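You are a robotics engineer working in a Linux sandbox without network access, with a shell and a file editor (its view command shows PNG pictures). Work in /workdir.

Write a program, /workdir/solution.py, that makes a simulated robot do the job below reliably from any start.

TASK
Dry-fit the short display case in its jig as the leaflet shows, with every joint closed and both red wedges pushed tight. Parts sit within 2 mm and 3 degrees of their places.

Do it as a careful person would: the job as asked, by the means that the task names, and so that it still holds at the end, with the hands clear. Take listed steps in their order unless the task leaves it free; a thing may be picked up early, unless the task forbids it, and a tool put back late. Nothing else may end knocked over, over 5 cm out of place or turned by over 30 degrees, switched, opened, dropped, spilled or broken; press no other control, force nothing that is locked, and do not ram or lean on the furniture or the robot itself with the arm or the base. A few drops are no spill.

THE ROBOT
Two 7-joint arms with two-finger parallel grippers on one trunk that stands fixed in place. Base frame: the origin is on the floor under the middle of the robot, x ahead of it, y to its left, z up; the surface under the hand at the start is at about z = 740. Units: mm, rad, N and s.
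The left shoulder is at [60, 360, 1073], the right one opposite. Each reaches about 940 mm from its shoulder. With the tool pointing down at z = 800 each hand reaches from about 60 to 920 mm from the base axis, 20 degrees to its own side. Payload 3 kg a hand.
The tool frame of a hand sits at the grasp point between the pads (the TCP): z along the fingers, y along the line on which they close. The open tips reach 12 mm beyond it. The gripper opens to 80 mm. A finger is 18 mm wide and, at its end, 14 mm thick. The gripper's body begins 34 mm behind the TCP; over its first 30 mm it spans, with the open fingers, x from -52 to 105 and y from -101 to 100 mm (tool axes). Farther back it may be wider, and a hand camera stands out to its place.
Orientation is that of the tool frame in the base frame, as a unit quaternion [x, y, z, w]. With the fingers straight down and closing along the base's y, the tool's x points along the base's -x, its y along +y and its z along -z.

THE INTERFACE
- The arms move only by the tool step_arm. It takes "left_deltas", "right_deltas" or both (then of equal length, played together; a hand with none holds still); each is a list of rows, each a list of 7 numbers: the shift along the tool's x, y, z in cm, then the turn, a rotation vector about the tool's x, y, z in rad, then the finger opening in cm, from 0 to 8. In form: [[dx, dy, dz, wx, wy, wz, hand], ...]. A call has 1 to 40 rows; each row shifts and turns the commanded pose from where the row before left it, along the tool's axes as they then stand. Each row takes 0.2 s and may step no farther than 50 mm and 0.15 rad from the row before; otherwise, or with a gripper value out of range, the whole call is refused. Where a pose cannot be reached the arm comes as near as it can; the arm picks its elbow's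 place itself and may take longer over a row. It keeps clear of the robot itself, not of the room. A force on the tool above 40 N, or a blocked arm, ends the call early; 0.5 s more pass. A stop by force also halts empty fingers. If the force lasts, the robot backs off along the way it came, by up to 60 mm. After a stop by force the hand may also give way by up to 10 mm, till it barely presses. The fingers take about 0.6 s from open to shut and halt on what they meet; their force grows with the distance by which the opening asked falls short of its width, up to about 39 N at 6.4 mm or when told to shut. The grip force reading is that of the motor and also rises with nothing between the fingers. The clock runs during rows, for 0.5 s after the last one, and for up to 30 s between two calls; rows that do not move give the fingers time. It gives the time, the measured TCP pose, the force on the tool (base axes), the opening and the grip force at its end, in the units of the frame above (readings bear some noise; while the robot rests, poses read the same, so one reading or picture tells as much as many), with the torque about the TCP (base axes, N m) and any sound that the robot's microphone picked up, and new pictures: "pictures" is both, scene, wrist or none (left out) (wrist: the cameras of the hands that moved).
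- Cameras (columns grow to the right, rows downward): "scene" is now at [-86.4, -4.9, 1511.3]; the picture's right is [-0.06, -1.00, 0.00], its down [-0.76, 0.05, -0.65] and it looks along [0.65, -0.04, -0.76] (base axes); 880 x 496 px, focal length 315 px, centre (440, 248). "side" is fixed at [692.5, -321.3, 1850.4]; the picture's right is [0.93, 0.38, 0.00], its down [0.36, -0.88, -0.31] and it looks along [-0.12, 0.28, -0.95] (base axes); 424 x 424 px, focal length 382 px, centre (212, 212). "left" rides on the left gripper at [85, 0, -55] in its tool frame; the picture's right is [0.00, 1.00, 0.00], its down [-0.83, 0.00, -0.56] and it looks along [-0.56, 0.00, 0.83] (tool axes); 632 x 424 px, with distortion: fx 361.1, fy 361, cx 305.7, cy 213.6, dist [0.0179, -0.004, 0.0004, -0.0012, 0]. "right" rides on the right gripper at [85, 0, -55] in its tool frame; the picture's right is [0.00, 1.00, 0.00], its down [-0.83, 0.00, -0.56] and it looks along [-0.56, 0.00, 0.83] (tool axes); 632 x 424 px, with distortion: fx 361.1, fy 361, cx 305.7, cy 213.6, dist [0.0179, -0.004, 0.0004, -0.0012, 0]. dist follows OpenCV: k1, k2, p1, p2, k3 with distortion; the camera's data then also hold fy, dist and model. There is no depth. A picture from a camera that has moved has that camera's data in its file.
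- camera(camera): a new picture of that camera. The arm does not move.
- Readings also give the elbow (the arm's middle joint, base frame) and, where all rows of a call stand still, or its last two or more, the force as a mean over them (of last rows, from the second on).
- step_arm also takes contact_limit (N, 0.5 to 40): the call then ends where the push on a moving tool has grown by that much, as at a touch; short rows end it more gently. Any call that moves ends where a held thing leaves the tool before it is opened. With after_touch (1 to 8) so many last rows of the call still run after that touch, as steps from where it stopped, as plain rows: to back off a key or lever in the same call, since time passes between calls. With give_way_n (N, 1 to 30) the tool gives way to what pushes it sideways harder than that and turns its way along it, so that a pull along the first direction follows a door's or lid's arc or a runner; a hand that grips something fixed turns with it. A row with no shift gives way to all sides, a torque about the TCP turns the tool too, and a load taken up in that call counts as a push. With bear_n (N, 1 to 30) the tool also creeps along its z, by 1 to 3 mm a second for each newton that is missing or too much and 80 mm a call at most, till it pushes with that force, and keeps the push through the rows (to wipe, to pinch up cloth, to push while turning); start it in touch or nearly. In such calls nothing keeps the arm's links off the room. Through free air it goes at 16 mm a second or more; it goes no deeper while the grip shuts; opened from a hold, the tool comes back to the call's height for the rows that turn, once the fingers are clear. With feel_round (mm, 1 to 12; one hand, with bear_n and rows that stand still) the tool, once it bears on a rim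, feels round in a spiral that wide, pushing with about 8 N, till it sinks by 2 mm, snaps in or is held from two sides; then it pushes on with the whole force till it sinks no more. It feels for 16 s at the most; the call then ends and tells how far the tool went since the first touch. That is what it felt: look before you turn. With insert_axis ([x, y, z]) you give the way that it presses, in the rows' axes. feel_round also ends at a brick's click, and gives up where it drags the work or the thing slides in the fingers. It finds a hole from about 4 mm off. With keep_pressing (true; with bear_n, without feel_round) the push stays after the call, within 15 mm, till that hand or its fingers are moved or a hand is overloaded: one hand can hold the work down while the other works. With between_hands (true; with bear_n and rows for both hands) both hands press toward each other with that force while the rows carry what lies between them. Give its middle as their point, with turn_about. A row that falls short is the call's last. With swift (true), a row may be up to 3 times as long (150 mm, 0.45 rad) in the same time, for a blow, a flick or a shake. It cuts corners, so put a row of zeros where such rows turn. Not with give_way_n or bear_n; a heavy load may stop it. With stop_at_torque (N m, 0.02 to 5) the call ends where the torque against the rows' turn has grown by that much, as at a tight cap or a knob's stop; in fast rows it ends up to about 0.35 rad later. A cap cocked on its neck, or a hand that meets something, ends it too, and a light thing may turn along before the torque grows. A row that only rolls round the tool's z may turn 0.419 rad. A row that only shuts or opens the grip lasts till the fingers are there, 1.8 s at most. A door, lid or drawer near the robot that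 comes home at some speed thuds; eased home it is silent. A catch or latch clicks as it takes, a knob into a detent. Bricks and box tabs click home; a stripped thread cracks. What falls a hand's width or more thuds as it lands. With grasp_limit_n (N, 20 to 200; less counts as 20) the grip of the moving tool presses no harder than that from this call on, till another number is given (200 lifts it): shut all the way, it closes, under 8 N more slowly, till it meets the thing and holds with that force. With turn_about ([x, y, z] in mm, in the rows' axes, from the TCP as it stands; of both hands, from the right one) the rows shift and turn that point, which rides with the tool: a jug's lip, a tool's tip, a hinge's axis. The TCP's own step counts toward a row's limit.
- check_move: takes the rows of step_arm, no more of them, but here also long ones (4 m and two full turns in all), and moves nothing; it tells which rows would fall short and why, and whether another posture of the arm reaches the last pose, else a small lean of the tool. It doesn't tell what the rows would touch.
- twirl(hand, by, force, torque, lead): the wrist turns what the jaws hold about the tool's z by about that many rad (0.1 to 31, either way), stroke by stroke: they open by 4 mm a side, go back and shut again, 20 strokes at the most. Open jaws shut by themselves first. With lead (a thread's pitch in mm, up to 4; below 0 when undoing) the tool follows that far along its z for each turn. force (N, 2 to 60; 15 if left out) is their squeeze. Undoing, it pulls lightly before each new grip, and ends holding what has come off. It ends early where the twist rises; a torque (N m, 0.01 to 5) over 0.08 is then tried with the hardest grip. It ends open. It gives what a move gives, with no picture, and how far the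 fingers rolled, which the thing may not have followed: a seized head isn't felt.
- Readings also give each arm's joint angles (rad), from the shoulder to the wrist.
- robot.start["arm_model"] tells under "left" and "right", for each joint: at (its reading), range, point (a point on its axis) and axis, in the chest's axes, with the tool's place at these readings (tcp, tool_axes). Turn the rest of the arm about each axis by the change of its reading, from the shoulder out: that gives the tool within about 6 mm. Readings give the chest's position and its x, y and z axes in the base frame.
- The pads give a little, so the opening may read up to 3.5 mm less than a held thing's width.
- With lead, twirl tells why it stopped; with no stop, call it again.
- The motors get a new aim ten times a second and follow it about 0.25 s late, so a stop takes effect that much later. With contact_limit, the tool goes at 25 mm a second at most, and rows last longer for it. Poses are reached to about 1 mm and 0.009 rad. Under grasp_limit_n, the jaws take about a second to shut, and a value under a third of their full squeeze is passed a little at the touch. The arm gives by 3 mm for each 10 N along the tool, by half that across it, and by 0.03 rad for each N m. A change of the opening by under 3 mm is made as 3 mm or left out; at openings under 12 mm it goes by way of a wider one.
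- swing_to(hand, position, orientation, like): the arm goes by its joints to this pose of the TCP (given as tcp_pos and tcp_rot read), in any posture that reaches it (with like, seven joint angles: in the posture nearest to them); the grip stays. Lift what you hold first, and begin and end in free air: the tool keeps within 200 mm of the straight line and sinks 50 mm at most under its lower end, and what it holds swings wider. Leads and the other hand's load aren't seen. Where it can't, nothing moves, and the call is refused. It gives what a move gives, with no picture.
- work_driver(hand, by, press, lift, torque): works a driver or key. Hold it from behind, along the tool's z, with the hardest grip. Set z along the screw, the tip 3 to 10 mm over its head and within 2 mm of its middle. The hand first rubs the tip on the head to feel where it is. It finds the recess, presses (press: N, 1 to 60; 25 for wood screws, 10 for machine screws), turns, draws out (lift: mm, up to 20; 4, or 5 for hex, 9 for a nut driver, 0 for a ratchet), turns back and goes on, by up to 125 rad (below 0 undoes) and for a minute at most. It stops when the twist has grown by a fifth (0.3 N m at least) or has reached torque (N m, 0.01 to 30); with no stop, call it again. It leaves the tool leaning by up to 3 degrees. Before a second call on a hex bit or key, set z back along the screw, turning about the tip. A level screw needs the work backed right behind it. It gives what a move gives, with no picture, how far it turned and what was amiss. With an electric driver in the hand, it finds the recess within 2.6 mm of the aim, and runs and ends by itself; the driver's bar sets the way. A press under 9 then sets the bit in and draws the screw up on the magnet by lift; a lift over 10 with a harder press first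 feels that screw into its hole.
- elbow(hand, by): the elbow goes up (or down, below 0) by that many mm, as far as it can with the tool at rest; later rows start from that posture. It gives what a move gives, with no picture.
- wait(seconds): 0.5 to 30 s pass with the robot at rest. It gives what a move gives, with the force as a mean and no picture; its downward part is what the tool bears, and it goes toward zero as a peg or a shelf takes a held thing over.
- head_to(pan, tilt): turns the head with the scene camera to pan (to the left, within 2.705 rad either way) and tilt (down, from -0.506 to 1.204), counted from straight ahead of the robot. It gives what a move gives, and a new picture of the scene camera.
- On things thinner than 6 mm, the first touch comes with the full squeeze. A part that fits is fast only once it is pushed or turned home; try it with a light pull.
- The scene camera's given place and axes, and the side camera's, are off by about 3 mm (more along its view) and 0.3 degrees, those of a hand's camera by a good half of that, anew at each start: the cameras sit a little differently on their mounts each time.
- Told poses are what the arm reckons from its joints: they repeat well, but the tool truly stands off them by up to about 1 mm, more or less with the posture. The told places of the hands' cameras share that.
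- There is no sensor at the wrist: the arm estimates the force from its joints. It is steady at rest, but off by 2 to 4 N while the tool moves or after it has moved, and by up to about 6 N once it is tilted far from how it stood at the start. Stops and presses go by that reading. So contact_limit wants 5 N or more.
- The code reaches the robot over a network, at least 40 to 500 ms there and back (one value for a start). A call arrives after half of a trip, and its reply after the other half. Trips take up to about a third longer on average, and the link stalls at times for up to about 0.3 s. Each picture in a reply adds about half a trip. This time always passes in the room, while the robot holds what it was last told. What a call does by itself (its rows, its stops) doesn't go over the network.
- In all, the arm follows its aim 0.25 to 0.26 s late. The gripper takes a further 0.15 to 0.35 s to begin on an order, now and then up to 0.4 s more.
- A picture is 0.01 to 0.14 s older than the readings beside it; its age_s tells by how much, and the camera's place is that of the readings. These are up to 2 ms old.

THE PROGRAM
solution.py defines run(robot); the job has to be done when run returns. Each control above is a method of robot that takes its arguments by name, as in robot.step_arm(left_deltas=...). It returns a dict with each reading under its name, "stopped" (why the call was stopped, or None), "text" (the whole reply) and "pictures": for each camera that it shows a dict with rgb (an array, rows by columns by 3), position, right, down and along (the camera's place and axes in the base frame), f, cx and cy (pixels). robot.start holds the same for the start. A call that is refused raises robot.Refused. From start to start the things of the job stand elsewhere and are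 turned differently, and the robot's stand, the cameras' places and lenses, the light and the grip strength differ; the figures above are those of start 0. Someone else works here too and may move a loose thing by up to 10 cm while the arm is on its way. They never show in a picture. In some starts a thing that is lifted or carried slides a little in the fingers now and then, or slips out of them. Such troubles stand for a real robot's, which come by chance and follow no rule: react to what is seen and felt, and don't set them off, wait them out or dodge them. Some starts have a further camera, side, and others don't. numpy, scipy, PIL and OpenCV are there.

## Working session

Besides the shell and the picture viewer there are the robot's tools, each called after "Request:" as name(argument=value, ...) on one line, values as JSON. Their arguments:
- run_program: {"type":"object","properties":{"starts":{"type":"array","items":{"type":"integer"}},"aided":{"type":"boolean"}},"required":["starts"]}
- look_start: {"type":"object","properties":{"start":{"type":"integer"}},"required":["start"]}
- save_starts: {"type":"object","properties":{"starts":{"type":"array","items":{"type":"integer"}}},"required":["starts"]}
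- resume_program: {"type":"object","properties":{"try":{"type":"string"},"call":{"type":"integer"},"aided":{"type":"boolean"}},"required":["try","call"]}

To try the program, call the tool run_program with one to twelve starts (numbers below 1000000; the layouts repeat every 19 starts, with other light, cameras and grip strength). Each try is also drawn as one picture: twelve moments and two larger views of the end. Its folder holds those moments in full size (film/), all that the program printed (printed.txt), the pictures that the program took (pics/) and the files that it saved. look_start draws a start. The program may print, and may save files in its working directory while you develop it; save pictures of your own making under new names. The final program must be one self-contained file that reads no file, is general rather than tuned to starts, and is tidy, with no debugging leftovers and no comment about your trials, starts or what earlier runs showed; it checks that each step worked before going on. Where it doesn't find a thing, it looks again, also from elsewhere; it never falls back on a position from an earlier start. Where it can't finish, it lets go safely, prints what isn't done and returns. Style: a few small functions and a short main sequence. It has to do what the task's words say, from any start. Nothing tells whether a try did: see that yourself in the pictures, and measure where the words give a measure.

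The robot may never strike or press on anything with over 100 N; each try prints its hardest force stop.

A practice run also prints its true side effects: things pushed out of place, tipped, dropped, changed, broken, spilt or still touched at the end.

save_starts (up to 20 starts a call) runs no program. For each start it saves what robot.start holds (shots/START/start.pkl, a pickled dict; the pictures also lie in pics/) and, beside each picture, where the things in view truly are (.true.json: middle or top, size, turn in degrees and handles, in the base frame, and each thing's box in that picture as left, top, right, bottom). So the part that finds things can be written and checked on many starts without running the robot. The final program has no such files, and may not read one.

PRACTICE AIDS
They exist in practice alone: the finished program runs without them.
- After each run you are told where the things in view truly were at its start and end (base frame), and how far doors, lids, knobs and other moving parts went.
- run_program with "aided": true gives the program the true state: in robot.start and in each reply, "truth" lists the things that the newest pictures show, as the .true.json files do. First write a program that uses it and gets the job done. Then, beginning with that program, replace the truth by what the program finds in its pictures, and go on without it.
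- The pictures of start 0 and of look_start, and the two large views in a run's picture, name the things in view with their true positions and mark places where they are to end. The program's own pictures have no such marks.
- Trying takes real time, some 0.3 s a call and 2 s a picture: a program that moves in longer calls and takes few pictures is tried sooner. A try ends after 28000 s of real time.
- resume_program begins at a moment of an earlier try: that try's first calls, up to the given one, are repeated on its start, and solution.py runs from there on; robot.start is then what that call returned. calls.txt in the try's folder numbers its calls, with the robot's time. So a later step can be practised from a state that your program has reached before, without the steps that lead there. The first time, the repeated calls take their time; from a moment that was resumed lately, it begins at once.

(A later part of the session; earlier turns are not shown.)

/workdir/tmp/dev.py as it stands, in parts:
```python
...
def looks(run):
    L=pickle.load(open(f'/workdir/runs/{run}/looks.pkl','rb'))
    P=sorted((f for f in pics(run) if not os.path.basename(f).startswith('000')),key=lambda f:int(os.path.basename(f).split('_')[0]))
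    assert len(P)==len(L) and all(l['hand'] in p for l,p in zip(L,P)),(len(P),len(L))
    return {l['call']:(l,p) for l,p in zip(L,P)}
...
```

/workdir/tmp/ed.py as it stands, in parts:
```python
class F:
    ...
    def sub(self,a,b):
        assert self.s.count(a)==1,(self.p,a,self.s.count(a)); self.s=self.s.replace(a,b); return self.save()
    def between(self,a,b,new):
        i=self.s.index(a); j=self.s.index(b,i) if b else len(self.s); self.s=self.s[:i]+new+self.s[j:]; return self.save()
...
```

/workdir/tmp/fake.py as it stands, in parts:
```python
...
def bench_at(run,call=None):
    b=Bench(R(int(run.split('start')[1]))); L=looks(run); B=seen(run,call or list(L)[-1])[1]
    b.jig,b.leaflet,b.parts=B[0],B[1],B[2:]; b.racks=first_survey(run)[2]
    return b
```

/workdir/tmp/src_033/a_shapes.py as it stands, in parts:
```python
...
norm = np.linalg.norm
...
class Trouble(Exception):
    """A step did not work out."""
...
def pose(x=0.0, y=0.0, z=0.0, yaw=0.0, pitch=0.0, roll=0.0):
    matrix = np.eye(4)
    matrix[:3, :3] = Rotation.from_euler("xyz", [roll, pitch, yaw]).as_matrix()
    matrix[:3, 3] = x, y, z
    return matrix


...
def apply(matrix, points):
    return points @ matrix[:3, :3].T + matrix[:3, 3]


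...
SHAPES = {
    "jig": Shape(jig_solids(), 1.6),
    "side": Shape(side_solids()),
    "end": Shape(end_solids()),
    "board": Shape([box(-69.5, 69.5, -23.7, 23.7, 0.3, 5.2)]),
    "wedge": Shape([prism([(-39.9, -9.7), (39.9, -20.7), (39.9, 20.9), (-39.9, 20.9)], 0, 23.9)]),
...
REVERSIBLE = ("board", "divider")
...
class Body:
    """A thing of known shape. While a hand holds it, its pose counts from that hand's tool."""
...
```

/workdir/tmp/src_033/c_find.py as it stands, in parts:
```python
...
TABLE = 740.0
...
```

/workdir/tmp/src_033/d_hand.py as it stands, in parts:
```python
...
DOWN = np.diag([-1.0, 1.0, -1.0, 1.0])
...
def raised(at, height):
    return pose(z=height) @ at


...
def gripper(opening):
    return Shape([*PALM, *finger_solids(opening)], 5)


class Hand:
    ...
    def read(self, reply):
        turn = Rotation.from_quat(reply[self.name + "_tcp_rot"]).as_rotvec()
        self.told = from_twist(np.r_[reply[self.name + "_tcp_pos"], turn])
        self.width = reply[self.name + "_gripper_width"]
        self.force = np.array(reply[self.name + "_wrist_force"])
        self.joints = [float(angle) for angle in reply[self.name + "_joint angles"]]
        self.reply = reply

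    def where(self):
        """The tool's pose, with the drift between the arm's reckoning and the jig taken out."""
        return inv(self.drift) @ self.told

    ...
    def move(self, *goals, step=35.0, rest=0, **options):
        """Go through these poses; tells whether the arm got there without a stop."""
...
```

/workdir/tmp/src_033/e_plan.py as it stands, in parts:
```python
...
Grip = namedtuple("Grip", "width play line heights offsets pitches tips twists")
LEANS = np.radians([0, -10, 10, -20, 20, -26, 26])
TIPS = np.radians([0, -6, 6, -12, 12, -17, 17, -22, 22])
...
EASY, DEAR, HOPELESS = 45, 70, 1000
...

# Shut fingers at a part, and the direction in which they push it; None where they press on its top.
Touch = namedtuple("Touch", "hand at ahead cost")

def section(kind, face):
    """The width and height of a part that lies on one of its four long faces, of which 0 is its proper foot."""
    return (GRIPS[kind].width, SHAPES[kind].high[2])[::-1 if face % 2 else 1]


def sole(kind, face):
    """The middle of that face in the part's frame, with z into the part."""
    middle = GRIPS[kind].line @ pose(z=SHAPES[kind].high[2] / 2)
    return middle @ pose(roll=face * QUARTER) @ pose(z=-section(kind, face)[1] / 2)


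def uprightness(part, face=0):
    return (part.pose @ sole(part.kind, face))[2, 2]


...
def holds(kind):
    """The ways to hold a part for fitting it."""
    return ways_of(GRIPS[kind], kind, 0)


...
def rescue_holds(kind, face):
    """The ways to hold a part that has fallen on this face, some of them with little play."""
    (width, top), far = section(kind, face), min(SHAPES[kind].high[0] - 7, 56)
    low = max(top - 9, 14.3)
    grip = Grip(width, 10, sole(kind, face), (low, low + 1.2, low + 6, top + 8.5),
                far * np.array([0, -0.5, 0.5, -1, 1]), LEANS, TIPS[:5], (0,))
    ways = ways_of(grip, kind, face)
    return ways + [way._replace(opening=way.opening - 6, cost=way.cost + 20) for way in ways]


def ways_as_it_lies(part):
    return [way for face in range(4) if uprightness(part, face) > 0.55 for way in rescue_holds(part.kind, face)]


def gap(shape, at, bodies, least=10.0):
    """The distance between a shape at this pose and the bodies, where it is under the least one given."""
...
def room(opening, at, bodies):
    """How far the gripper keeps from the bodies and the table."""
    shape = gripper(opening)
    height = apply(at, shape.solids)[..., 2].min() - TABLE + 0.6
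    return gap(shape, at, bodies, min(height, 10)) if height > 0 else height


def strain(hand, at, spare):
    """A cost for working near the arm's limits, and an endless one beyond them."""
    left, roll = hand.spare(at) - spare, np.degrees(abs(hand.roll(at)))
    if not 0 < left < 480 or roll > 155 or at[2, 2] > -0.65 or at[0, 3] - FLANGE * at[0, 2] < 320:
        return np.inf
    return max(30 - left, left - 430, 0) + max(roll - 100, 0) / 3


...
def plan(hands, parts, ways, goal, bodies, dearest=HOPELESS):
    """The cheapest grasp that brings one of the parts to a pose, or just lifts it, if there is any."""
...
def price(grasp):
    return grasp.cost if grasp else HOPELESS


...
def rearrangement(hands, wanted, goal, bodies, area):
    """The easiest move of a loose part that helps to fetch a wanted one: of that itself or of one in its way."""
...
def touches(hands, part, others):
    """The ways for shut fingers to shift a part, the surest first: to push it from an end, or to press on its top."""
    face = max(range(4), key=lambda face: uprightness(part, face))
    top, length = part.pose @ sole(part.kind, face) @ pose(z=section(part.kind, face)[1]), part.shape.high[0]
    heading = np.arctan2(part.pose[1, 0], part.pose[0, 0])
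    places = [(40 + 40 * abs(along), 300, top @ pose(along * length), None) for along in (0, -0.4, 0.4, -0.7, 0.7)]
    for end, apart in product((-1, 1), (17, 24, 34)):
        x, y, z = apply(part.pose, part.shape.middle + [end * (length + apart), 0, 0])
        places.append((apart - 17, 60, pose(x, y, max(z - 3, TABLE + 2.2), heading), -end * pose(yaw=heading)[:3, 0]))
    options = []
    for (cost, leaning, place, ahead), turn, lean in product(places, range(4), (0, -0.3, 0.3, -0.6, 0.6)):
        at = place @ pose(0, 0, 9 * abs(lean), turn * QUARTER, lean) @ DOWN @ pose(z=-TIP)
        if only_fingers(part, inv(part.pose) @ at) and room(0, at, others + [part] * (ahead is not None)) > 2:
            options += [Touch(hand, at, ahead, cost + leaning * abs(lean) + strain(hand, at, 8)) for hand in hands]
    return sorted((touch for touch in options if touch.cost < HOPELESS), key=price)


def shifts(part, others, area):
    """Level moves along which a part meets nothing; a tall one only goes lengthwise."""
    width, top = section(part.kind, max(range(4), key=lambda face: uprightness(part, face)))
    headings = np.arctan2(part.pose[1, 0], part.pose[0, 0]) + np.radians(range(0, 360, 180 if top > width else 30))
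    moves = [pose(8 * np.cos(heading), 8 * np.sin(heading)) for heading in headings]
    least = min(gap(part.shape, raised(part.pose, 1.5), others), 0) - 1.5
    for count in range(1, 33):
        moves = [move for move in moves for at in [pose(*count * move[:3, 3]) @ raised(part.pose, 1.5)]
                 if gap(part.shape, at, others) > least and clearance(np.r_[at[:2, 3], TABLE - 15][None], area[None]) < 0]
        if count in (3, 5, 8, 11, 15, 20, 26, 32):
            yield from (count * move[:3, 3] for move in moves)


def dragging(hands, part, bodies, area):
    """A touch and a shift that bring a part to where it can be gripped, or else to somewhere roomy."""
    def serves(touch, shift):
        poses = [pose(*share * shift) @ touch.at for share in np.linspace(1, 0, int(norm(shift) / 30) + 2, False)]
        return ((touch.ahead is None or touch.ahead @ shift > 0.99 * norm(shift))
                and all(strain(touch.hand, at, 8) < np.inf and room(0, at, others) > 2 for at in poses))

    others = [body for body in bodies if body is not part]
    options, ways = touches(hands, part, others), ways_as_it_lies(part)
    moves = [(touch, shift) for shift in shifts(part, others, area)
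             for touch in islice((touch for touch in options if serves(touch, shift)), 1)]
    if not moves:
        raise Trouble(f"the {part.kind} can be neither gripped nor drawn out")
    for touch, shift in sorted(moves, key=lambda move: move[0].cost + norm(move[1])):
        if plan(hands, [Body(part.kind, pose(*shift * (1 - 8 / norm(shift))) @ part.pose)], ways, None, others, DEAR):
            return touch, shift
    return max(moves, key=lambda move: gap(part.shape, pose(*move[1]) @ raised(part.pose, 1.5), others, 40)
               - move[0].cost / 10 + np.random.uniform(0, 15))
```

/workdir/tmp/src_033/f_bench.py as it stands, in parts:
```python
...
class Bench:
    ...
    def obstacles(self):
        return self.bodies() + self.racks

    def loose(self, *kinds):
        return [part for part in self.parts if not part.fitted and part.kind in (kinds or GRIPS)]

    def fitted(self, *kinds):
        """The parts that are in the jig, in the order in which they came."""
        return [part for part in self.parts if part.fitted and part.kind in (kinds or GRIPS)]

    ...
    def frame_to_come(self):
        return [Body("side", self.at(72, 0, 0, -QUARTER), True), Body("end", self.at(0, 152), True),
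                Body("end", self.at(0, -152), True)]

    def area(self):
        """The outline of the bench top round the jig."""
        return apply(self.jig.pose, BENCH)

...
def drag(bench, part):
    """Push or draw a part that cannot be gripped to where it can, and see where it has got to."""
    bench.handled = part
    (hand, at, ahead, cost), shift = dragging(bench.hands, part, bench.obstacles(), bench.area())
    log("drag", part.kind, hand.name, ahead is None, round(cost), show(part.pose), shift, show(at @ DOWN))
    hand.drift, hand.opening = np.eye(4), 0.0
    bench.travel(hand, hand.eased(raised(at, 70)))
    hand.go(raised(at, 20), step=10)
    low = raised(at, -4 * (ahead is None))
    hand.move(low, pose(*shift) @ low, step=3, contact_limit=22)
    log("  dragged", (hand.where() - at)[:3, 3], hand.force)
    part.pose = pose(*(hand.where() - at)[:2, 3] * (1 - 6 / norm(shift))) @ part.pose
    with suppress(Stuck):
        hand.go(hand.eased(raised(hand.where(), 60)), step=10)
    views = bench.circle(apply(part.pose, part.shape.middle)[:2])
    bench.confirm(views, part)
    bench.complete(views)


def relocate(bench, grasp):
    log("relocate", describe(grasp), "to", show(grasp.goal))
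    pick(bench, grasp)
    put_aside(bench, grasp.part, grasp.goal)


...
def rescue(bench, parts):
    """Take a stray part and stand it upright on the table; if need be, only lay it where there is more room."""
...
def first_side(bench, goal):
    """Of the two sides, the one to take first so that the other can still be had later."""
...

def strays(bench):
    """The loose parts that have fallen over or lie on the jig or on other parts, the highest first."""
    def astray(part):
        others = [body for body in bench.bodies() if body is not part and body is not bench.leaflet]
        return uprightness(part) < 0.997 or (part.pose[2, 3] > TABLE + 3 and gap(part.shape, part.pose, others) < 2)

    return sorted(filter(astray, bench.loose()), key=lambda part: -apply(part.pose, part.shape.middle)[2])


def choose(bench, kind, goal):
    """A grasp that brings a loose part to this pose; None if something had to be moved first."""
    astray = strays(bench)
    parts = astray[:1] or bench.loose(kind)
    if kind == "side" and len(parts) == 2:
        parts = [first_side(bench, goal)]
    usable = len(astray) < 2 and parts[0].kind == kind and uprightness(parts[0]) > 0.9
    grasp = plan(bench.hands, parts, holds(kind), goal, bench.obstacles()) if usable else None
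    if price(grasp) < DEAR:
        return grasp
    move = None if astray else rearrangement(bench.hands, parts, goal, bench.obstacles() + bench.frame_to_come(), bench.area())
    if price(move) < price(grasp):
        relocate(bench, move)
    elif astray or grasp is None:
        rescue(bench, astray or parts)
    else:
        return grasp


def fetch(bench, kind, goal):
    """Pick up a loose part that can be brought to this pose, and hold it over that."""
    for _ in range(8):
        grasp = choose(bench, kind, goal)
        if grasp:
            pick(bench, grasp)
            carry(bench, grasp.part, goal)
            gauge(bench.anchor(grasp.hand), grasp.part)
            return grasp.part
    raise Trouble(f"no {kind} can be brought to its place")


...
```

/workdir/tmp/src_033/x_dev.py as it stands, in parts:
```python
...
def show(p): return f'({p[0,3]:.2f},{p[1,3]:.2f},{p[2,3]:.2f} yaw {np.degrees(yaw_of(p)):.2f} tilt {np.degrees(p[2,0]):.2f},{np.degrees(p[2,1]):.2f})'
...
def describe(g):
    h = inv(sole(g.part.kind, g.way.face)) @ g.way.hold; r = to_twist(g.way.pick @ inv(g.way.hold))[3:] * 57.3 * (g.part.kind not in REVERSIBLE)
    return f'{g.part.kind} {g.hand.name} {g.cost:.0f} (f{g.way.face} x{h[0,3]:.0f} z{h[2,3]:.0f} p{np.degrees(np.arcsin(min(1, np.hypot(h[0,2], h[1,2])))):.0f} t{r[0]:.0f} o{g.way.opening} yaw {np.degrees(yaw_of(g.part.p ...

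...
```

```bash
cd /workdir; cat src/c_hunt.py; cat tmp/ed.py tmp/fake.py tmp/g.sh; cat tmp/t31.py | head -50
```

```text
# ---------------------------------------------------------------- finding a part that has fallen

TINT_BINS, TINT_LOW, TINT_STEP = (64, 64, 14), np.array([-0.4, -0.5, -2.2]), np.array([0.03, 0.025, 0.25])

# The stages of the random search: its stride, its rounds, the trials for each pose and the poses kept.
STAGES = (12, 1, 1, 1000), (12, 10, 2, 300), (6, 10, 4, 100), (3, 12, 10, 30), (1.5, 12, 20, 30)


def cast(origins, rays, solids):
    """For each ray: the number of the first face that it meets, counted through all solids, and how far along."""
    faces, lengths = np.full(len(rays), -1), np.full(len(rays), 1e4, np.float32)
    for number, (normals, offsets) in enumerate(zip(*map(np.float32, planes(solids)))):
        closing = normals @ rays.T + 1e-9
        crossing = (offsets[:, None] - normals @ origins.T) / closing
        entries = np.where(closing < 0, crossing, 0)
        entry = entries.max(0)
        met = (entry < np.where(closing > 0, crossing, np.inf).min(0)) & (entry < lengths)
        faces[met], lengths[met] = 6 * number + entries[:, met].argmax(0), entry[met]
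    return faces, lengths


def scenery(known):
    """The solids of the table and the known bodies, and a name for the stuff of each; the last is for all else."""
    solids = [apply(known[0].pose, BENCH)] + [solid for body in known for solid in body.solids()]
    stuffs = [f"jig {number}" if body.kind == "jig" else body.kind
              for body in known for number in range(len(body.shape.solids))]
    return np.array(solids), ["table", *stuffs, "beyond"]


def depths(points, known):
    """How far it is down from each point to the table or a known body."""
    return cast(points, np.tile([0.0, 0, -1], (len(points), 1)), scenery(known)[0])[1]


def settle(body, known):
    """Level a body that seems nearly level, and put it on what it seems nearly to rest on."""
    middle, up = pose(*body.shape.middle), body.pose[2, :3]
    turn = from_twist(np.r_[0, 0, 0, np.cross(up.round(), up)])
    level = Body(body.kind, body.pose @ middle @ turn @ inv(middle))
    if abs(up).max() > 0.99 and abs(level.solids() - body.solids()).max() < 2:
        body.pose = level.pose
    points = apply(body.pose, body.shape.points)
    below = depths(points[points[:, 2] < points[:, 2].min() + 0.5] + [0, 0, 4], known)
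    drop = below[below > 0].min(initial=10) - 4
    if drop < 3:
        body.pose = pose(z=0.7 - drop) @ body.pose


class Study:
    """A view at half its size, with the faces and stuffs that it should show."""

    def __init__(self, view, known):
        solids, stuffs = scenery(known)
        self.view, self.free, camera = view, view.free[::2, ::2], np.float32(view.camera())
        rows, columns = 2 * np.indices(self.free.shape)
        rays = np.c_[columns.ravel(), rows.ravel(), np.ones(rows.size)] @ (camera[:3, :3] @ inv(view.lens)).T
        faces, lengths = cast(camera[None, :3, 3], np.float32(rays), solids)
        self.faces, self.heights = faces.reshape(rows.shape), (camera[2, 3] + lengths * rays[:, 2]).reshape(rows.shape)
        self.masks = {stuff: (np.array(stuffs) == stuff)[self.faces // 6] for stuff in set(stuffs)}
        bins = (cv2.pyrDown(tints(view)) - TINT_LOW) / TINT_STEP
        self.bins = np.ravel_multi_index(bins.astype(int).transpose(2, 0, 1), TINT_BINS, "clip")

    def evidence(self, kind, palette):
        """For each pixel, from -1 to 1: how much its tint speaks for one more part of this kind.

        What stands tall may hide that part, and so never speaks against it.
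        """
        own = np.mean([palette[other] for other in LOOKS if LOOKS[other].tint is LOOKS[kind].tint], 0)[self.bins]
        usual = 1e-4 + np.max([ndimage.binary_dilation(mask, iterations=2) * palette[stuff][self.bins]
                               for stuff, mask in self.masks.items()], 0)
        return self.free * (own / (own + 6 * usual) - (self.heights < TABLE + 27) * usual / (usual + 6 * own))

    def stray_edges(self):
        """The edges that no known thing accounts for, as vectors at twice their angle."""
        image = np.log(self.view.image.clip(0) + 25)
        edges = -((cv2.Sobel(image, -1, 1, 0) + 1j * cv2.Sobel(image, -1, 0, 1)) ** 2).sum(-1)
        edges /= abs(edges) + 0.4
        plain = ndimage.maximum_filter(self.faces, 3) == ndimage.minimum_filter(self.faces, 3)
        plain &= self.free & ~self.masks["beyond"] & ~self.masks["leaflet"]
        return cv2.pyrDown(np.dstack([edges.real, edges.imag])) * plain[..., None]


def palette_of(views, known):
    """How often each stuff has each tint."""
    counts = defaultdict(lambda: np.zeros(TINT_BINS))
    for study in (Study(view, known) for view in views):
        for stuff, mask in study.masks.items():
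            np.add.at(counts[stuff].reshape(-1), study.bins[ndimage.binary_erosion(mask & study.free, iterations=2)], 1)
    return defaultdict(lambda: np.zeros(np.prod(TINT_BINS)), {
        stuff: ndimage.gaussian_filter(count / max(count.sum(), 1), (0.8, 0.8, 1.2)).ravel()
        for stuff, count in counts.items()})


def blurred(layers, width):
    """Evidence and edges, blurred; the wood's grain is taken out of the edges."""
    near, wide = (cv2.GaussianBlur(layers, (0, 0), sigma) for sigma in (width, 2 * width + 2))
    return np.dstack([near[..., 0], (near - wide)[..., 1:] * 5 * (width + 1)])


def lattice(half, stride):
    """Weights of a span's two ends for points along it: the ends themselves, and others well within."""
    first = min((stride + 2) / half / 4, 0.25)
    shares = np.r_[0, np.linspace(first, 1 - first, max(int(half / (stride / 2 + 3)), 2)), 1]
    return np.float32(np.c_[1 - shares, shares])


def merit(view, layers, half, stride, places, turns):
    """How well boxes of this half size cover the evidence in a view with their near faces, and follow its edges."""
    camera, total = np.float32(inv(view.camera())), 0
    middles, axes = apply(camera, np.float32(places)), camera[:3, :3] @ np.float32(turns)
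    axes *= -np.sign(middles[:, None] @ axes) * half
    for facing, across in enumerate(([1, 2], [0, 2], [0, 1])):
        corners = (middles + axes[..., facing])[:, None] + QUADRANTS @ axes[..., across].swapaxes(1, 2)
        pixels, (u, v) = np.float32(view.project(corners) / 2), (lattice(length, stride) for length in half[across])
        values = cv2.remap(layers, np.kron(u, v) @ pixels, None, cv2.INTER_LINEAR).reshape(-1, len(u), len(v), 3)
        a, b, c, d = pixels.view(np.complex64)[..., 0].T
        areas = abs((np.c_[c - a, d - b, c - a, d - b] * np.c_[b - a, b - a, d - c, d - c].conj()).imag)
        score = (areas @ np.kron(u[1:-1], v[1:-1]).T * values[:, 1:-1, 1:-1, 0].reshape(len(places), -1)).mean(1)
        for border, span in zip((values[:, 0], values[:, -1], values[:, :, 0], values[:, :, -1]),
                                (b - a, d - c, c - a, d - b)):
            score += (span ** 2 / (abs(span) + 1) * (border[:, 1:-1].mean(1) @ [0, 1, -1j])).real
        total += score * (corners[..., 2].min(1) > 30) * ((corners[:, 0] * axes[..., facing]).sum(1) < 0)
    return total


def scattered(half, known, areas, random, count=16000):
    """Random places and turns of a box that lies on the things in these areas, half of them flat."""
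    angles = random.uniform(-1, 1, (count, 3)) * [np.pi, 0.5, np.pi]
    angles[::2, :2] = (angles[::2, :2] / QUARTER).round() * QUARTER
    turns = Rotation.from_euler("xyz", angles).as_matrix()
    places = np.c_[random.uniform(*random.choice(areas, count).swapaxes(0, 1)), np.full(count, TABLE + 100)]
    places[:, 2] += abs(turns[:, 2]) @ half - depths(places, known).clip(0, 100)
    return places, turns


def hunt(views, kind, known, palette, areas):
    """A few poses of its middle in which a part, however it lies, best bears out the views: a random search."""
    half, random = np.float32(SHAPES[kind].high - SHAPES[kind].low) / 2, np.random.default_rng()
    layers = [np.float32(np.dstack([study.evidence(kind, palette), study.stray_edges()]))
              for study in (Study(view, known) for view in views)]
    places, turns = scattered(half, known, areas, random)
    radii = half[[[1, 2], [0, 2], [0, 1]]].max(1)
    for stride, rounds, trials, kept in STAGES:
        fields, count = [blurred(layer, stride / 3) for layer in layers], len(places)
        for _ in range(rounds):
            steps = stride * random.normal(size=(trials * count, 6)) * random.lognormal(-0.7, 1, (trials * count, 1))
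            steps[random.uniform(size=steps.shape) < 0.5] = steps[:count] = 0
            places, turns = np.tile(places, (trials, 1)), np.tile(turns, (trials, 1, 1))
            places += (turns @ steps[:, :3, None])[..., 0]
            turns = turns @ Rotation.from_rotvec(steps[:, 3:] / radii).as_matrix()
            scores = sum(merit(view, field, half, stride, places, turns) for view, field in zip(views, fields))
            scores[places[:, 2] - abs(turns[:, 2]) @ half < TABLE - 4] = -np.inf
            best = scores.reshape(trials, count).argmax(0) * count + np.arange(count)
            places, turns, scores = places[best], turns[best], scores[best]
        best = np.argsort(-scores)[:kept]
        places, turns = places[best], turns[best]
    log("  hunted", kind, places[0], round(scores.max()))
    poses = []
    for place, turn in zip(places, turns):
        if all(norm(place - at[:3, 3]) + 25 * norm(abs(turn.T @ at[:3, :3]) - np.eye(3)) > 6 for at in poses):
            poses.append(from_twist(np.r_[place, Rotation.from_matrix(turn).as_rotvec()]))
    return poses[:3]


def find_fallen(views, kind, known, palette, middle):
    """A part that lies about where its middle has this pose; None if the views do not bear one out."""
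    foot = pose(*-SHAPES[kind].middle)
    body = Body(kind, middle @ foot)
    near, others, score = clearest(views, body, 7), [other for other in known if "rack" not in other.kind], 0
    poses = hunt(near, kind, known, palette, [middle[:2, 3] + [[-100], [100]]])
    poses += [poses[0] @ pose(x) for x in (-5, 5)]
    flips = [np.eye(4), pose(yaw=np.pi), pose(pitch=np.pi), pose(roll=np.pi)][:FLIPS[kind]]
    poses = [at @ flip for at, flip in product(poses, flips)]
    for _ in range(6):
        last, score = score, best_fit(near[:5], body, [at @ foot for at in poses], others, ASKEW)
        if score < last + 0.01 or score > 0.93:
            break
        poses = [body.pose @ inv(foot) @ change for change in flips + nudges((5, 4, 4, 0.2, 0.05, 0.05))[1:]]
    if FLIPS[kind] < 4 and body.pose[2, 2] < 0:
        body.pose = body.pose @ inv(foot) @ pose(pitch=np.pi) @ foot
    log("  fallen", kind, show(body.pose), round(score, 2))
    return body if score > 0.65 and not any(overlap(body, other) for other in others) else None
class F:
    def __init__(self,n): self.p='/workdir/src/'+n+'.py'; self.s=open(self.p).read()
    def sub(self,a,b):
        assert self.s.count(a)==1,(self.p,a,self.s.count(a)); self.s=self.s.replace(a,b); return self.save()
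    def between(self,a,b,new):
        i=self.s.index(a); j=self.s.index(b,i) if b else len(self.s); self.s=self.s[:i]+new+self.s[j:]; return self.save()
    def save(self): open(self.p,'w').write(self.s); return self
exec(open('/workdir/tmp/dev.py').read()); exec(open('/workdir/tmp/cases.py').read())
for f in ('f_bench','g_steps'): exec(compile(open(f'/workdir/src/{f}.py').read(),f,'exec'))
s=open('/workdir/src/x_dev.py').read(); exec(s[s.index('def describe'):s.index('class Counting')])
class R:
    def __init__(self,s): self.start=pickle.load(open(f'/workdir/shots/{s%19}/start.pkl','rb'))
def bench_at(run,call=None):
    b=Bench(R(int(run.split('start')[1]))); L=looks(run); B=seen(run,call or list(L)[-1])[1]
    b.jig,b.leaflet,b.parts=B[0],B[1],B[2:]; b.racks=first_survey(run)[2]
    return b
#!/bin/bash
# g.sh run [from-call] [lines]
awk -v c=${2:-0} '{n=substr($1,2)+0} n>=c' runs/$1/log.txt | grep "TROUBLE\|fallen\|rescue\|drag\|still\|offered\|put aside\|relocate\|STOP\|unw\|sight\|==" | grep -v "force on the tool changed" | cut -c1-${4:-165} | head -${3:-40}
exec(open('/workdir/tmp/fake.py').read())
def rways(part): return [way for face in range(4) if uprightness(part, face) > 0.55 for way in rescue_holds(part.kind, face)]
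C=[('028_start59',429),('028_start63',132),('028_start63',212),('028_start64',383),('028_start64',None),('026_start50',None),('024_start41',None),('028_start57',None),('028_start62',None)]
for run,call in C[int(sys.argv[1])::2]:
    b=bench_at(run,call and max(c for c in looks(run) if c<=call))
    for part in b.loose():
        if part.hand or (part not in strays(b) and not (part.kind=='board' and part.pose[2,3]<745)): continue
        was=show(part.pose); settle(part,[o for o in b.obstacles() if o is not part])
        t=time.time(); g=plan(b.hands,[part],rways(part),None,b.obstacles()); t1=time.time()-t
        print(run,part.kind,was,'->',show(part.pose),g and describe(g),round(t1,1),flush=True)
        if g: continue
        t=time.time()
        try:
            T,s=dragging(b.hands,part,b.obstacles(),b.area()); print('   ',T.hand.name,'press' if T.ahead is None else 'push',round(T.cost),show(T.at@DOWN),s,round(time.time()-t,1))
        except Trouble as e: print('   ',e,round(time.time()-t,1))
```

```bash
cd /workdir; python - <<'E'
exec(open('tmp/ed.py').read())
f=F('e_plan')
f.sub('''# Shut fingers at a part, and the direction in which they push it; None where they press on its top.
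Touch = namedtuple("Touch", "hand at ahead cost")''','''# Shut fingers at a part; the direction in which they push it, or None where they press on its top; and how
# far they go before it follows.
Touch = namedtuple("Touch", "hand at ahead slack cost")''')
f.sub('''pose(x, y, max(z - 3, TABLE + 2.2), heading)''','''pose(x, y, max(z - 1.2, TABLE + 2.2), heading)''')
f.sub('''            options += [Touch(hand, at, ahead, cost + leaning * abs(lean) + strain(hand, at, 8)) for hand in hands]
''','''            slack = 8 if ahead is None else gap(gripper(0), at, [part], 30) + 2
            options += [Touch(hand, at, ahead, slack, cost + leaning * abs(lean) + strain(hand, at, 8)) for hand in hands]
''')
f.between('def dragging(',None,'''def stroke(touch, shift):
    """The way that the fingers go to shift a part so."""
    return shift * (1 + touch.slack / norm(shift))


def dragging(hands, part, bodies, area):
    """A touch and a shift that bring a part to where it can be gripped, or else to somewhere roomy."""
    def serves(touch, shift):
        way = np.linspace(stroke(touch, shift), 0, int(norm(shift) / 30) + 2, False)
        return ((touch.ahead is None or touch.ahead @ shift > 0.99 * norm(shift))
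                and all(strain(touch.hand, at, 8) < np.inf and room(0, at, others) > 2
                        for at in (pose(*step) @ touch.at for step in way)))

    others = [body for body in bodies if body is not part]
    options, ways = touches(hands, part, others), ways_as_it_lies(part)
    moves = [(touch, shift) for shift in shifts(part, others, area)
             for touch in islice((touch for touch in options if serves(touch, shift)), 1)]
    if not moves:
        raise Trouble(f"the {part.kind} can be neither gripped nor drawn out")
    for touch, shift in sorted(moves, key=lambda move: move[0].cost + norm(move[1])):
        if plan(hands, [Body(part.kind, pose(*shift) @ part.pose)], ways, None, others, DEAR):
            return touch, shift
    return max(moves, key=lambda move: gap(part.shape, pose(*move[1]) @ raised(part.pose, 1.5), others, 40)
               - move[0].cost / 10 + np.random.uniform(0, 15))
''')
f.sub('if count in (3, 5, 8, 11, 15, 20, 26, 32):','if count in (2, 4, 7, 10, 14, 19, 25, 32):')
f=F('f_bench')
f.sub('''    (hand, at, ahead, cost), shift = dragging(bench.hands, part, bench.obstacles(), bench.area())
''','''    touch, shift = dragging(bench.hands, part, bench.obstacles(), bench.area())
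    hand, at, ahead, slack, cost = touch
''')
f.sub('''    hand.move(low, pose(*shift) @ low, step=3, contact_limit=22)''','''    hand.move(low, pose(*stroke(touch, shift)) @ low, step=3, contact_limit=22)''')
f.sub('''    part.pose = pose(*(hand.where() - at)[:2, 3] * (1 - 6 / norm(shift))) @ part.pose
''','''    part.pose = pose(*shift / norm(shift) * max(norm((hand.where() - at)[:2, 3]) - slack, 0)) @ part.pose
''')
E
ls runs | grep ^033; tmp/g.sh 033_start78 0 400 | tail -22; grep -n "def \|^[A-Za-z]" tmp/dev.py tmp/cases.py | head -40
```

```text
033_start68
033_start69
033_start70
033_start71
033_start72
033_start73
033_start74
033_start75
033_start76
033_start77
033_start78
033_start79
c667 TROUBLE dropped on purpose [('divider', '(640.80,-47.83,817.43 yaw 0.11 tilt 0.11,0.11)', 11.0)]
c694   still there? divider False (640.80,-47.83,817.43 yaw 0.11 tilt 0.11,0.11) 0.21 5.3
c706   fallen divider (632.10,-34.99,788.80 yaw -70.51 tilt -17.76,54.22) 0.73
c710 == 17 the dividers t = 1785.9
c716 == 18 the dividers t = 1807.7
c716 TROUBLE the divider can be neither gripped nor drawn out []
c743   still there? divider False (632.10,-34.99,788.37 yaw -70.51 tilt -17.76,54.22) 0.59 0.4
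c755   fallen divider (632.29,-35.02,789.24 yaw 93.40 tilt 17.47,-54.57) 0.78
c759   still there? divider True (633.38,-10.88,768.12 yaw 0.12 tilt -0.02,-0.32) 0.87 2.4
c759 == 17 the dividers t = 1930.3
c765 == 18 the dividers t = 1953.1
c765 TROUBLE the divider can be neither gripped nor drawn out []
c792   still there? divider False (632.29,-35.02,788.10 yaw 93.40 tilt 17.47,-54.57) 0.81 2.0
c796 == 17 the dividers t = 2023.5
c802 == 18 the dividers t = 2046.0
c802 TROUBLE the divider can be neither gripped nor drawn out []
c829   still there? divider False (632.01,-34.77,787.95 yaw 93.63 tilt 17.35,-54.60) 0.76 2.7
c841   fallen divider (633.96,-74.87,788.94 yaw -90.05 tilt 17.52,54.55) 0.79
c845   still there? divider True (633.35,-10.84,766.93 yaw 0.15 tilt -0.02,-0.43) 0.83 2.1
c845 == 17 the dividers t = 2176.7
c851 == 18 the dividers t = 2202.1
c851 TROUBLE the divider can be neither gripped nor drawn out []
tmp/dev.py:1:import sys,json,glob,pickle,time,numpy as np,cv2
tmp/dev.py:2:from PIL import Image
tmp/dev.py:3:np.set_printoptions(precision=2,suppress=True,linewidth=170)
tmp/dev.py:4:import os
tmp/dev.py:5:for f in ('a_shapes','b_vision','c_find','c_hunt','d_hand','e_plan'):
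tmp/dev.py:7:def loadpic(f):
tmp/dev.py:12:KIND={'grooved cherry side':('side',0),'cherry end piece':('end',-90),'red wedge':('wedge',0),'walnut back board':('board',90),'short maple divider':('divider',90)}
tmp/dev.py:13:def truth(s):
tmp/dev.py:16:OFF={'left':np.array([.1,.6,-.65]),'right':np.array([0,1.05,.6])}
tmp/dev.py:17:def oldview(f,m,opening):
tmp/dev.py:20:def loadviews(run,s,n=9):
tmp/dev.py:27:def draw(view,bodies,sc=2,gamma=.75):
tmp/dev.py:33:def sheet(ims,cols,out='/workdir/tmp/a.png'):
tmp/dev.py:37:STARTS=[1,2,3,5,6,7,9,12,14,15,16,17]
tmp/dev.py:38:def survey_views(s,n=6):
tmp/dev.py:42:def show(p): return f'({p[0,3]:.2f},{p[1,3]:.2f},{p[2,3]:.2f} yaw {np.degrees(yaw_of(p)):.2f} tilt {np.degrees(p[2,0]):.2f},{np.degrees(p[2,1]):.2f})'
tmp/dev.py:43:def state(run,k):
tmp/dev.py:50:def pics(run): return sorted(f for f in glob.glob(f'/workdir/runs/{run}/pics/*.png') if 'left' in f or 'right' in f)
tmp/dev.py:51:def viewof(f,M,opening=80): return oldview(f,M['left' if 'left' in f else 'right'],opening)
tmp/dev.py:52:def tw(m): return '[' + ' '.join(f'{v:.2f}' for v in to_twist(m) * [1, 1, 1, 57.3, 57.3, 57.3]) + ']'
tmp/dev.py:53:def log(*a): print(*a)
tmp/dev.py:56:def looks(run):
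tmp/dev.py:61:def seen(run,call):
tmp/cases.py:1:import re
tmp/cases.py:2:def first_survey(run):
tmp/cases.py:15:def seeks(run):
tmp/cases.py:20:def show_evidence(study,e):
```

```bash
cd /workdir; cat tmp/v.py; M=1 python tmp/v.py 033_start78:745:6 && ls -la tmp/a.png
```

```text
# v.py run:call[:n] ... -> sheet of the looks at/after that call, with (M=+) all bodies drawn
exec(open('/workdir/tmp/dev.py').read())
ims=[]
for a in sys.argv[1:]:
    run,c,*n=a.split(':'); C=[q for q in looks(run) if q>=int(c)][:int(n[0]) if n else 1]
    for q in C:
        v,B=seen(run,q); im=np.ascontiguousarray(draw(v,B if os.environ.get('M') else [],1)); cv2.putText(im,f'{run[4:]} {q}',(5,20),0,.6,(255,255,0),2); ims.append(im)
sheet(ims,2 if len(ims)<=4 else 3)
-rw-r--r-- 1 agent agent 1642156 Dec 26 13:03 tmp/a.png
```

View /workdir/tmp/a.png

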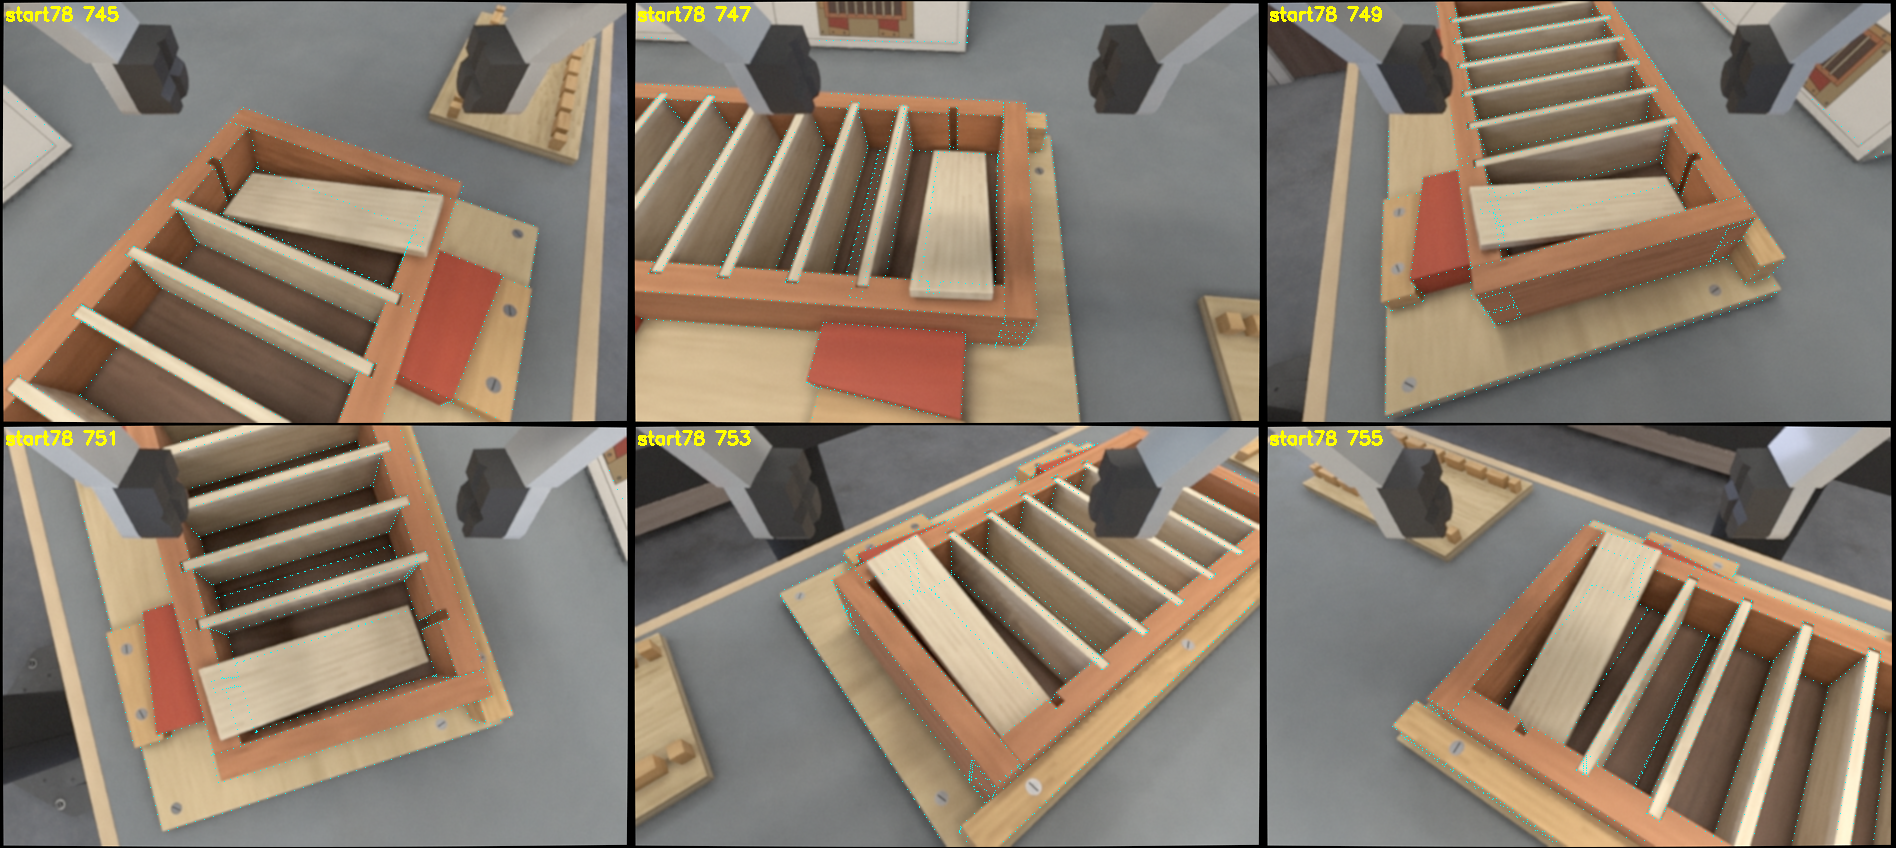

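```bash
cd /workdir; python - <<'E'
exec(open('tmp/ed.py').read())
f=F('e_plan')
f.sub('''    (width, top), far = section(kind, face), min(SHAPES[kind].high[0] - 7, 56)
    low = max(top - 9, 14.3)
    grip = Grip(width, 10, sole(kind, face), (low, low + 1.2, low + 6, top + 8.5),
                far * np.array([0, -0.5, 0.5, -1, 1]), LEANS, TIPS[:5], (0,))
''','''    (width, top), far = section(kind, face), min(SHAPES[kind].high[0] - 7, 56)
    low, offsets = max(top - 9, 14.3), [0, far / 2, far] + [66, 71] * (kind in REVERSIBLE)
    grip = Grip(width, 10, sole(kind, face), sorted({low, low + 1.2, low + 6, top + 8.5}),
                np.unique(np.outer([-1, 1], offsets)), LEANS, TIPS[:5], (0,))
''')
f=F('f_bench')
f.between('def strays(','def fetch(','''def strays(bench):
    """The loose parts that lie on the work or on other parts, and the big ones that have fallen over; highest first."""
    def astray(part):
        others = [body for body in bench.loose() if body is not part]
        below, above = (gap(part.shape, raised(part.pose, height), others) for height in (-3, 3))
        on_work = part.pose[2, 3] > TABLE + 3 and gap(part.shape, part.pose, [bench.jig] + bench.fitted()) < 2
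        return on_work or below < min(above - 2.5, 0) or (uprightness(part) < 0.997 and part.kind not in REVERSIBLE)

    return sorted(filter(astray, bench.loose()), key=lambda part: -apply(part.pose, part.shape.middle)[2])


def choose(bench, kind, goal):
    """A grasp that brings a loose part to this pose; None if something had to be moved first."""
    astray, upright = strays(bench), [part for part in bench.loose(kind) if uprightness(part) > 0.997]
    parts = astray[:1] or upright or bench.loose(kind)[:1]
    if kind == "side" and len(parts) == 2:
        parts = [first_side(bench, goal)]
    usable = len(astray) < 2 and parts[0].kind == kind and uprightness(parts[0]) > 0.9
    grasp = plan(bench.hands, parts, holds(kind), goal, bench.obstacles()) if usable else None
    if price(grasp) < DEAR:
        return grasp
    move = None if astray else rearrangement(bench.hands, parts, goal, bench.obstacles() + bench.frame_to_come(), bench.area())
    if price(move) < price(grasp):
        relocate(bench, move)
    elif astray or grasp is None:
        rescue(bench, astray or [part for part in bench.loose(kind) if part not in upright] or parts)
    else:
        return grasp


''')
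E
cat > tmp/t35.py <<'E'
exec(open('/workdir/tmp/fake.py').read())
for run,call in [('033_start78',760),('033_start78',800),('033_start78',846),('033_start78',712),('033_start73',None)]:
    b=bench_at(run,call and max(c for c in looks(run) if c<=call))
    for part in b.loose():
        if part.hand or uprightness(part)>.997: continue
        t=time.time(); g=plan(b.hands,[part],ways_as_it_lies(part),None,b.obstacles()); t1=time.time()-t
        print(run,part.kind,show(part.pose),part in strays(b),g and describe(g),round(t1,1),flush=True)
        if g:
            at=part.pose@g.way.pick; print('   room',room(g.way.opening,at,[o for o in b.obstacles() if o is not part]), show(at@DOWN)); continue
        t=time.time()
        try:
            T,s=dragging(b.hands,part,b.obstacles(),b.area()); print('   ',T.hand.name,'press' if T.ahead is None else 'push',round(T.cost),round(T.slack),show(T.at@DOWN),s,round(time.time()-t,1))
        except Trouble as e: print('   ',e,round(time.time()-t,1))
E
python tmp/t35.py
```

```text
033_start78 divider (632.29,-35.02,788.10 yaw 93.40 tilt 17.47,-54.57) True divider left 30 (f1 x71 z15 p0 t0 o50 yaw -177) 1.6
   room 2.8041935932880335 (569.45,-57.55,821.84 yaw -177.46 tilt 17.47,0.28)
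033_start78 divider (632.01,-34.77,787.95 yaw 93.63 tilt 17.35,-54.60) True divider left 30 (f1 x71 z15 p0 t0 o50 yaw -178) 0.7
   room 2.3599186579812823 (569.02,-57.06,821.59 yaw -177.63 tilt 17.35,0.40)
033_start78 divider (633.96,-74.87,787.79 yaw -90.05 tilt 17.52,54.55) True divider left 30 (f3 x71 z16 p0 t0 o50 yaw -178) 1.1
   room 2.020382797679588 (569.66,-57.20,821.69 yaw -178.30 tilt 17.52,-0.56)
033_start78 divider (632.10,-34.99,788.37 yaw -70.51 tilt -17.76,54.22) True divider left 30 (f3 x-71 z16 p0 t0 o50 yaw 4) 0.6
   room 2.2226099137034225 (569.76,-55.75,824.14 yaw 3.72 tilt -17.76,-5.30)
```

```bash
cd /workdir; tmp/g.sh 033_start73 0 900 130 | grep -n "drag \|fallen" | head -14; cat tmp/literal.py; cat src/x_resume.py
```

```text
5:c86   fallen side (670.86,177.19,747.96 yaw 33.78 tilt -0.03,-57.30) 0.97
32:c352   fallen board (618.69,373.19,745.80 yaw 2.30 tilt -0.29,-13.68) 0.94
35:c356 drag board left False 18 (618.69,373.19,746.48 yaw 2.30 tilt -0.29,-13.68) [255.81   9.94   0.  ] (532.10,374.18,761.24 yaw -
38:c380   fallen board (624.44,375.60,739.55 yaw 0.82 tilt 0.24,0.54) 0.98
44:c449   fallen end (508.13,-0.61,759.69 yaw -102.29 tilt -0.11,-57.30) 0.94
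64:c638   fallen divider (497.78,-173.80,763.79 yaw -14.29 tilt 0.00,-57.30) 0.9
67:c651 drag divider right False 17 (497.78,-173.80,763.57 yaw -14.29 tilt 0.00,-57.30) [-38.82   9.63   0.  ] (602.98,-179.38,773.07
70:c684   fallen divider (483.07,-170.19,763.90 yaw -80.52 tilt 0.10,-57.30) 0.95
71:c684 drag divider left False 17 (483.07,-170.19,763.57 yaw -80.52 tilt 0.00,-57.30) [-23.31   5.72   0.  ] (588.28,-175.54,773.07 
74:c725   fallen divider (483.15,-170.04,763.77 yaw -35.17 tilt 0.13,-57.29) 0.93
75:c725 drag divider left False 17 (483.15,-170.04,763.57 yaw -35.17 tilt 0.00,-57.30) [-23.31   5.72   0.  ] (588.36,-175.37,773.07 
78:c760   fallen divider (482.91,-170.16,763.46 yaw -19.26 tilt 0.13,-57.28) 0.91
79:c760 drag divider left False 17 (482.91,-170.17,763.57 yaw -19.26 tilt 0.00,-57.30) [-23.31   5.73   0.  ] (588.12,-175.53,773.07 
82:c790   fallen divider (483.27,-170.29,763.92 yaw -25.58 tilt 0.07,-57.29) 0.89
# literal.py run call  -> python text that rebuilds the bench as it was known at the last look before that call
exec(open('/workdir/tmp/fake.py').read())
run_,call=sys.argv[1],int(sys.argv[2]); L=looks(run_); calls=[c for c in L if c<=call]
l=L[calls[-1]][0]; r=lambda m:np.round(m,6).tolist()
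M={h:[L[c][0] for c in calls if L[c][0]['hand']==h][-1]['mount'] for h in('left','right')}
print('BODIES =',[(k,r(p),f,h) for k,p,f,h in l['bodies']])
print('MOUNTS =',{h:(r(m[0]),r(m[1]),r(m[2])) for h,m in M.items()})
print('RACKS =',[(b.kind,r(b.pose)) for b in first_survey(run_)[2]])
print(open('/workdir/src/x_resume.py').read())
def fix(m):
    m = np.array(m); m[:3, :3] = Rotation.from_matrix(m[:3, :3]).as_matrix(); return m
def init(self, robot):
    for n in ("left", "right"): robot.start.setdefault("pictures", {})[n] = robot.camera(camera=n)["pictures"][n]
    if "arm_model" not in robot.start: robot.start["arm_model"] = {n: {"point": [[60, 360 * s, 0]]} for n, s in (("left", 1), ("right", -1))}
    _init(self, robot); THE[0] = self
    B = []
    for kind, at, fitted, hand in BODIES:
        B.append(Body(kind, fix(at))); B[-1].fitted = fitted
        if hand: B[-1].pose = self.hands[hand == "right"].told @ B[-1].pose
    self.jig, self.leaflet, self.parts = B[0], B[1], B[2:]
    self.racks = [Body(k, fix(p)) for k, p in RACKS]
    for hand in self.hands:
        hand.mount.pose, hand.mount.grey = fix(MOUNTS[hand.name][1]), np.float32(MOUNTS[hand.name][2])
        hand.posture = [0.2, 0.2, 0.08, 1.74, 0.0, 1.18, 0.3]
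    for w in self.fitted("wedge"): w.tight = self.place(w)[1]
    self.done = len(self.fitted())
    if PALETTE: self.palette = palette_of(self.scan(), self.obstacles())
Bench.__init__ = init
PALETTE = True
```

```bash
cd /workdir; for r in 70 72; do echo == $r; grep -B3 -A2 "out of reach" runs/033_start$r/log.txt | cut -c1-220 | head -24; done
```

```text
== 70
c469 anchor [0.21 -0.50 -0.82 0.05 0.04 -0.02]
c472   measured wedge (-100.65,17.47,-0.94 yaw -89.98 tilt -0.11,0.35) 0.95
c472 anchor [0.32 -0.38 -0.81 0.05 0.02 -0.02]
c475   STOP right hand out of reach, approached as far as the arm can: row 24 (row 24: joint 1, 2 at its end (1 is at the  [ 2.3  1.4 -4.5] [491.5  96.6 774. ]
c476   STOP right hand out of reach, approached as far as the arm can: row 4 (row 4: joint 1, 2 at its end (1 is at the sh [ 1.3  1.6 -3.8] [491.3  97.9 774.4]
c476   push wedge 1 False 17.47 -> 91.34 of 126 [ 1.3  1.6 -3.8] right
c478   measured wedge (-101.49,90.96,-0.91 yaw -89.87 tilt -0.13,0.38) 0.93
== 72
c920   gripped 5.1 [0.8 0.5 1.1] [-0.47 -0.39 -0.16 0.24 0.10 -0.13]
c923 anchor [0.16 0.16 0.52 0.01 0.00 -0.00]
c923   gauge 1.0 [-0.22 -0.06 -0.16 -0.11 0.02 0.10] (0.21,0.01,34.00 yaw 0.10 tilt -0.08,-0.11)
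c924   STOP right hand out of reach, approached as far as the arm can: row 2 (row 2: joint 1 at its end (1 is at the shoul [ 0.4 -0.6  0.3] [592.   41.6 849. ]
c924 TROUBLE the right arm stopped on its way: out of reach [('divider', '(591.62,38.30,814.66 yaw -0.21 tilt 0.09,-5.73)', 5.1)]
c924 put aside divider (591.62,-111.70,740.00 yaw -0.21 tilt 0.00,0.00)
c926   gauge 1.0 [-0.07 -0.02 -0.01 -0.01 -0.01 0.02] (0.13,-0.01,33.99 yaw 0.13 tilt -0.08,-0.12)
```

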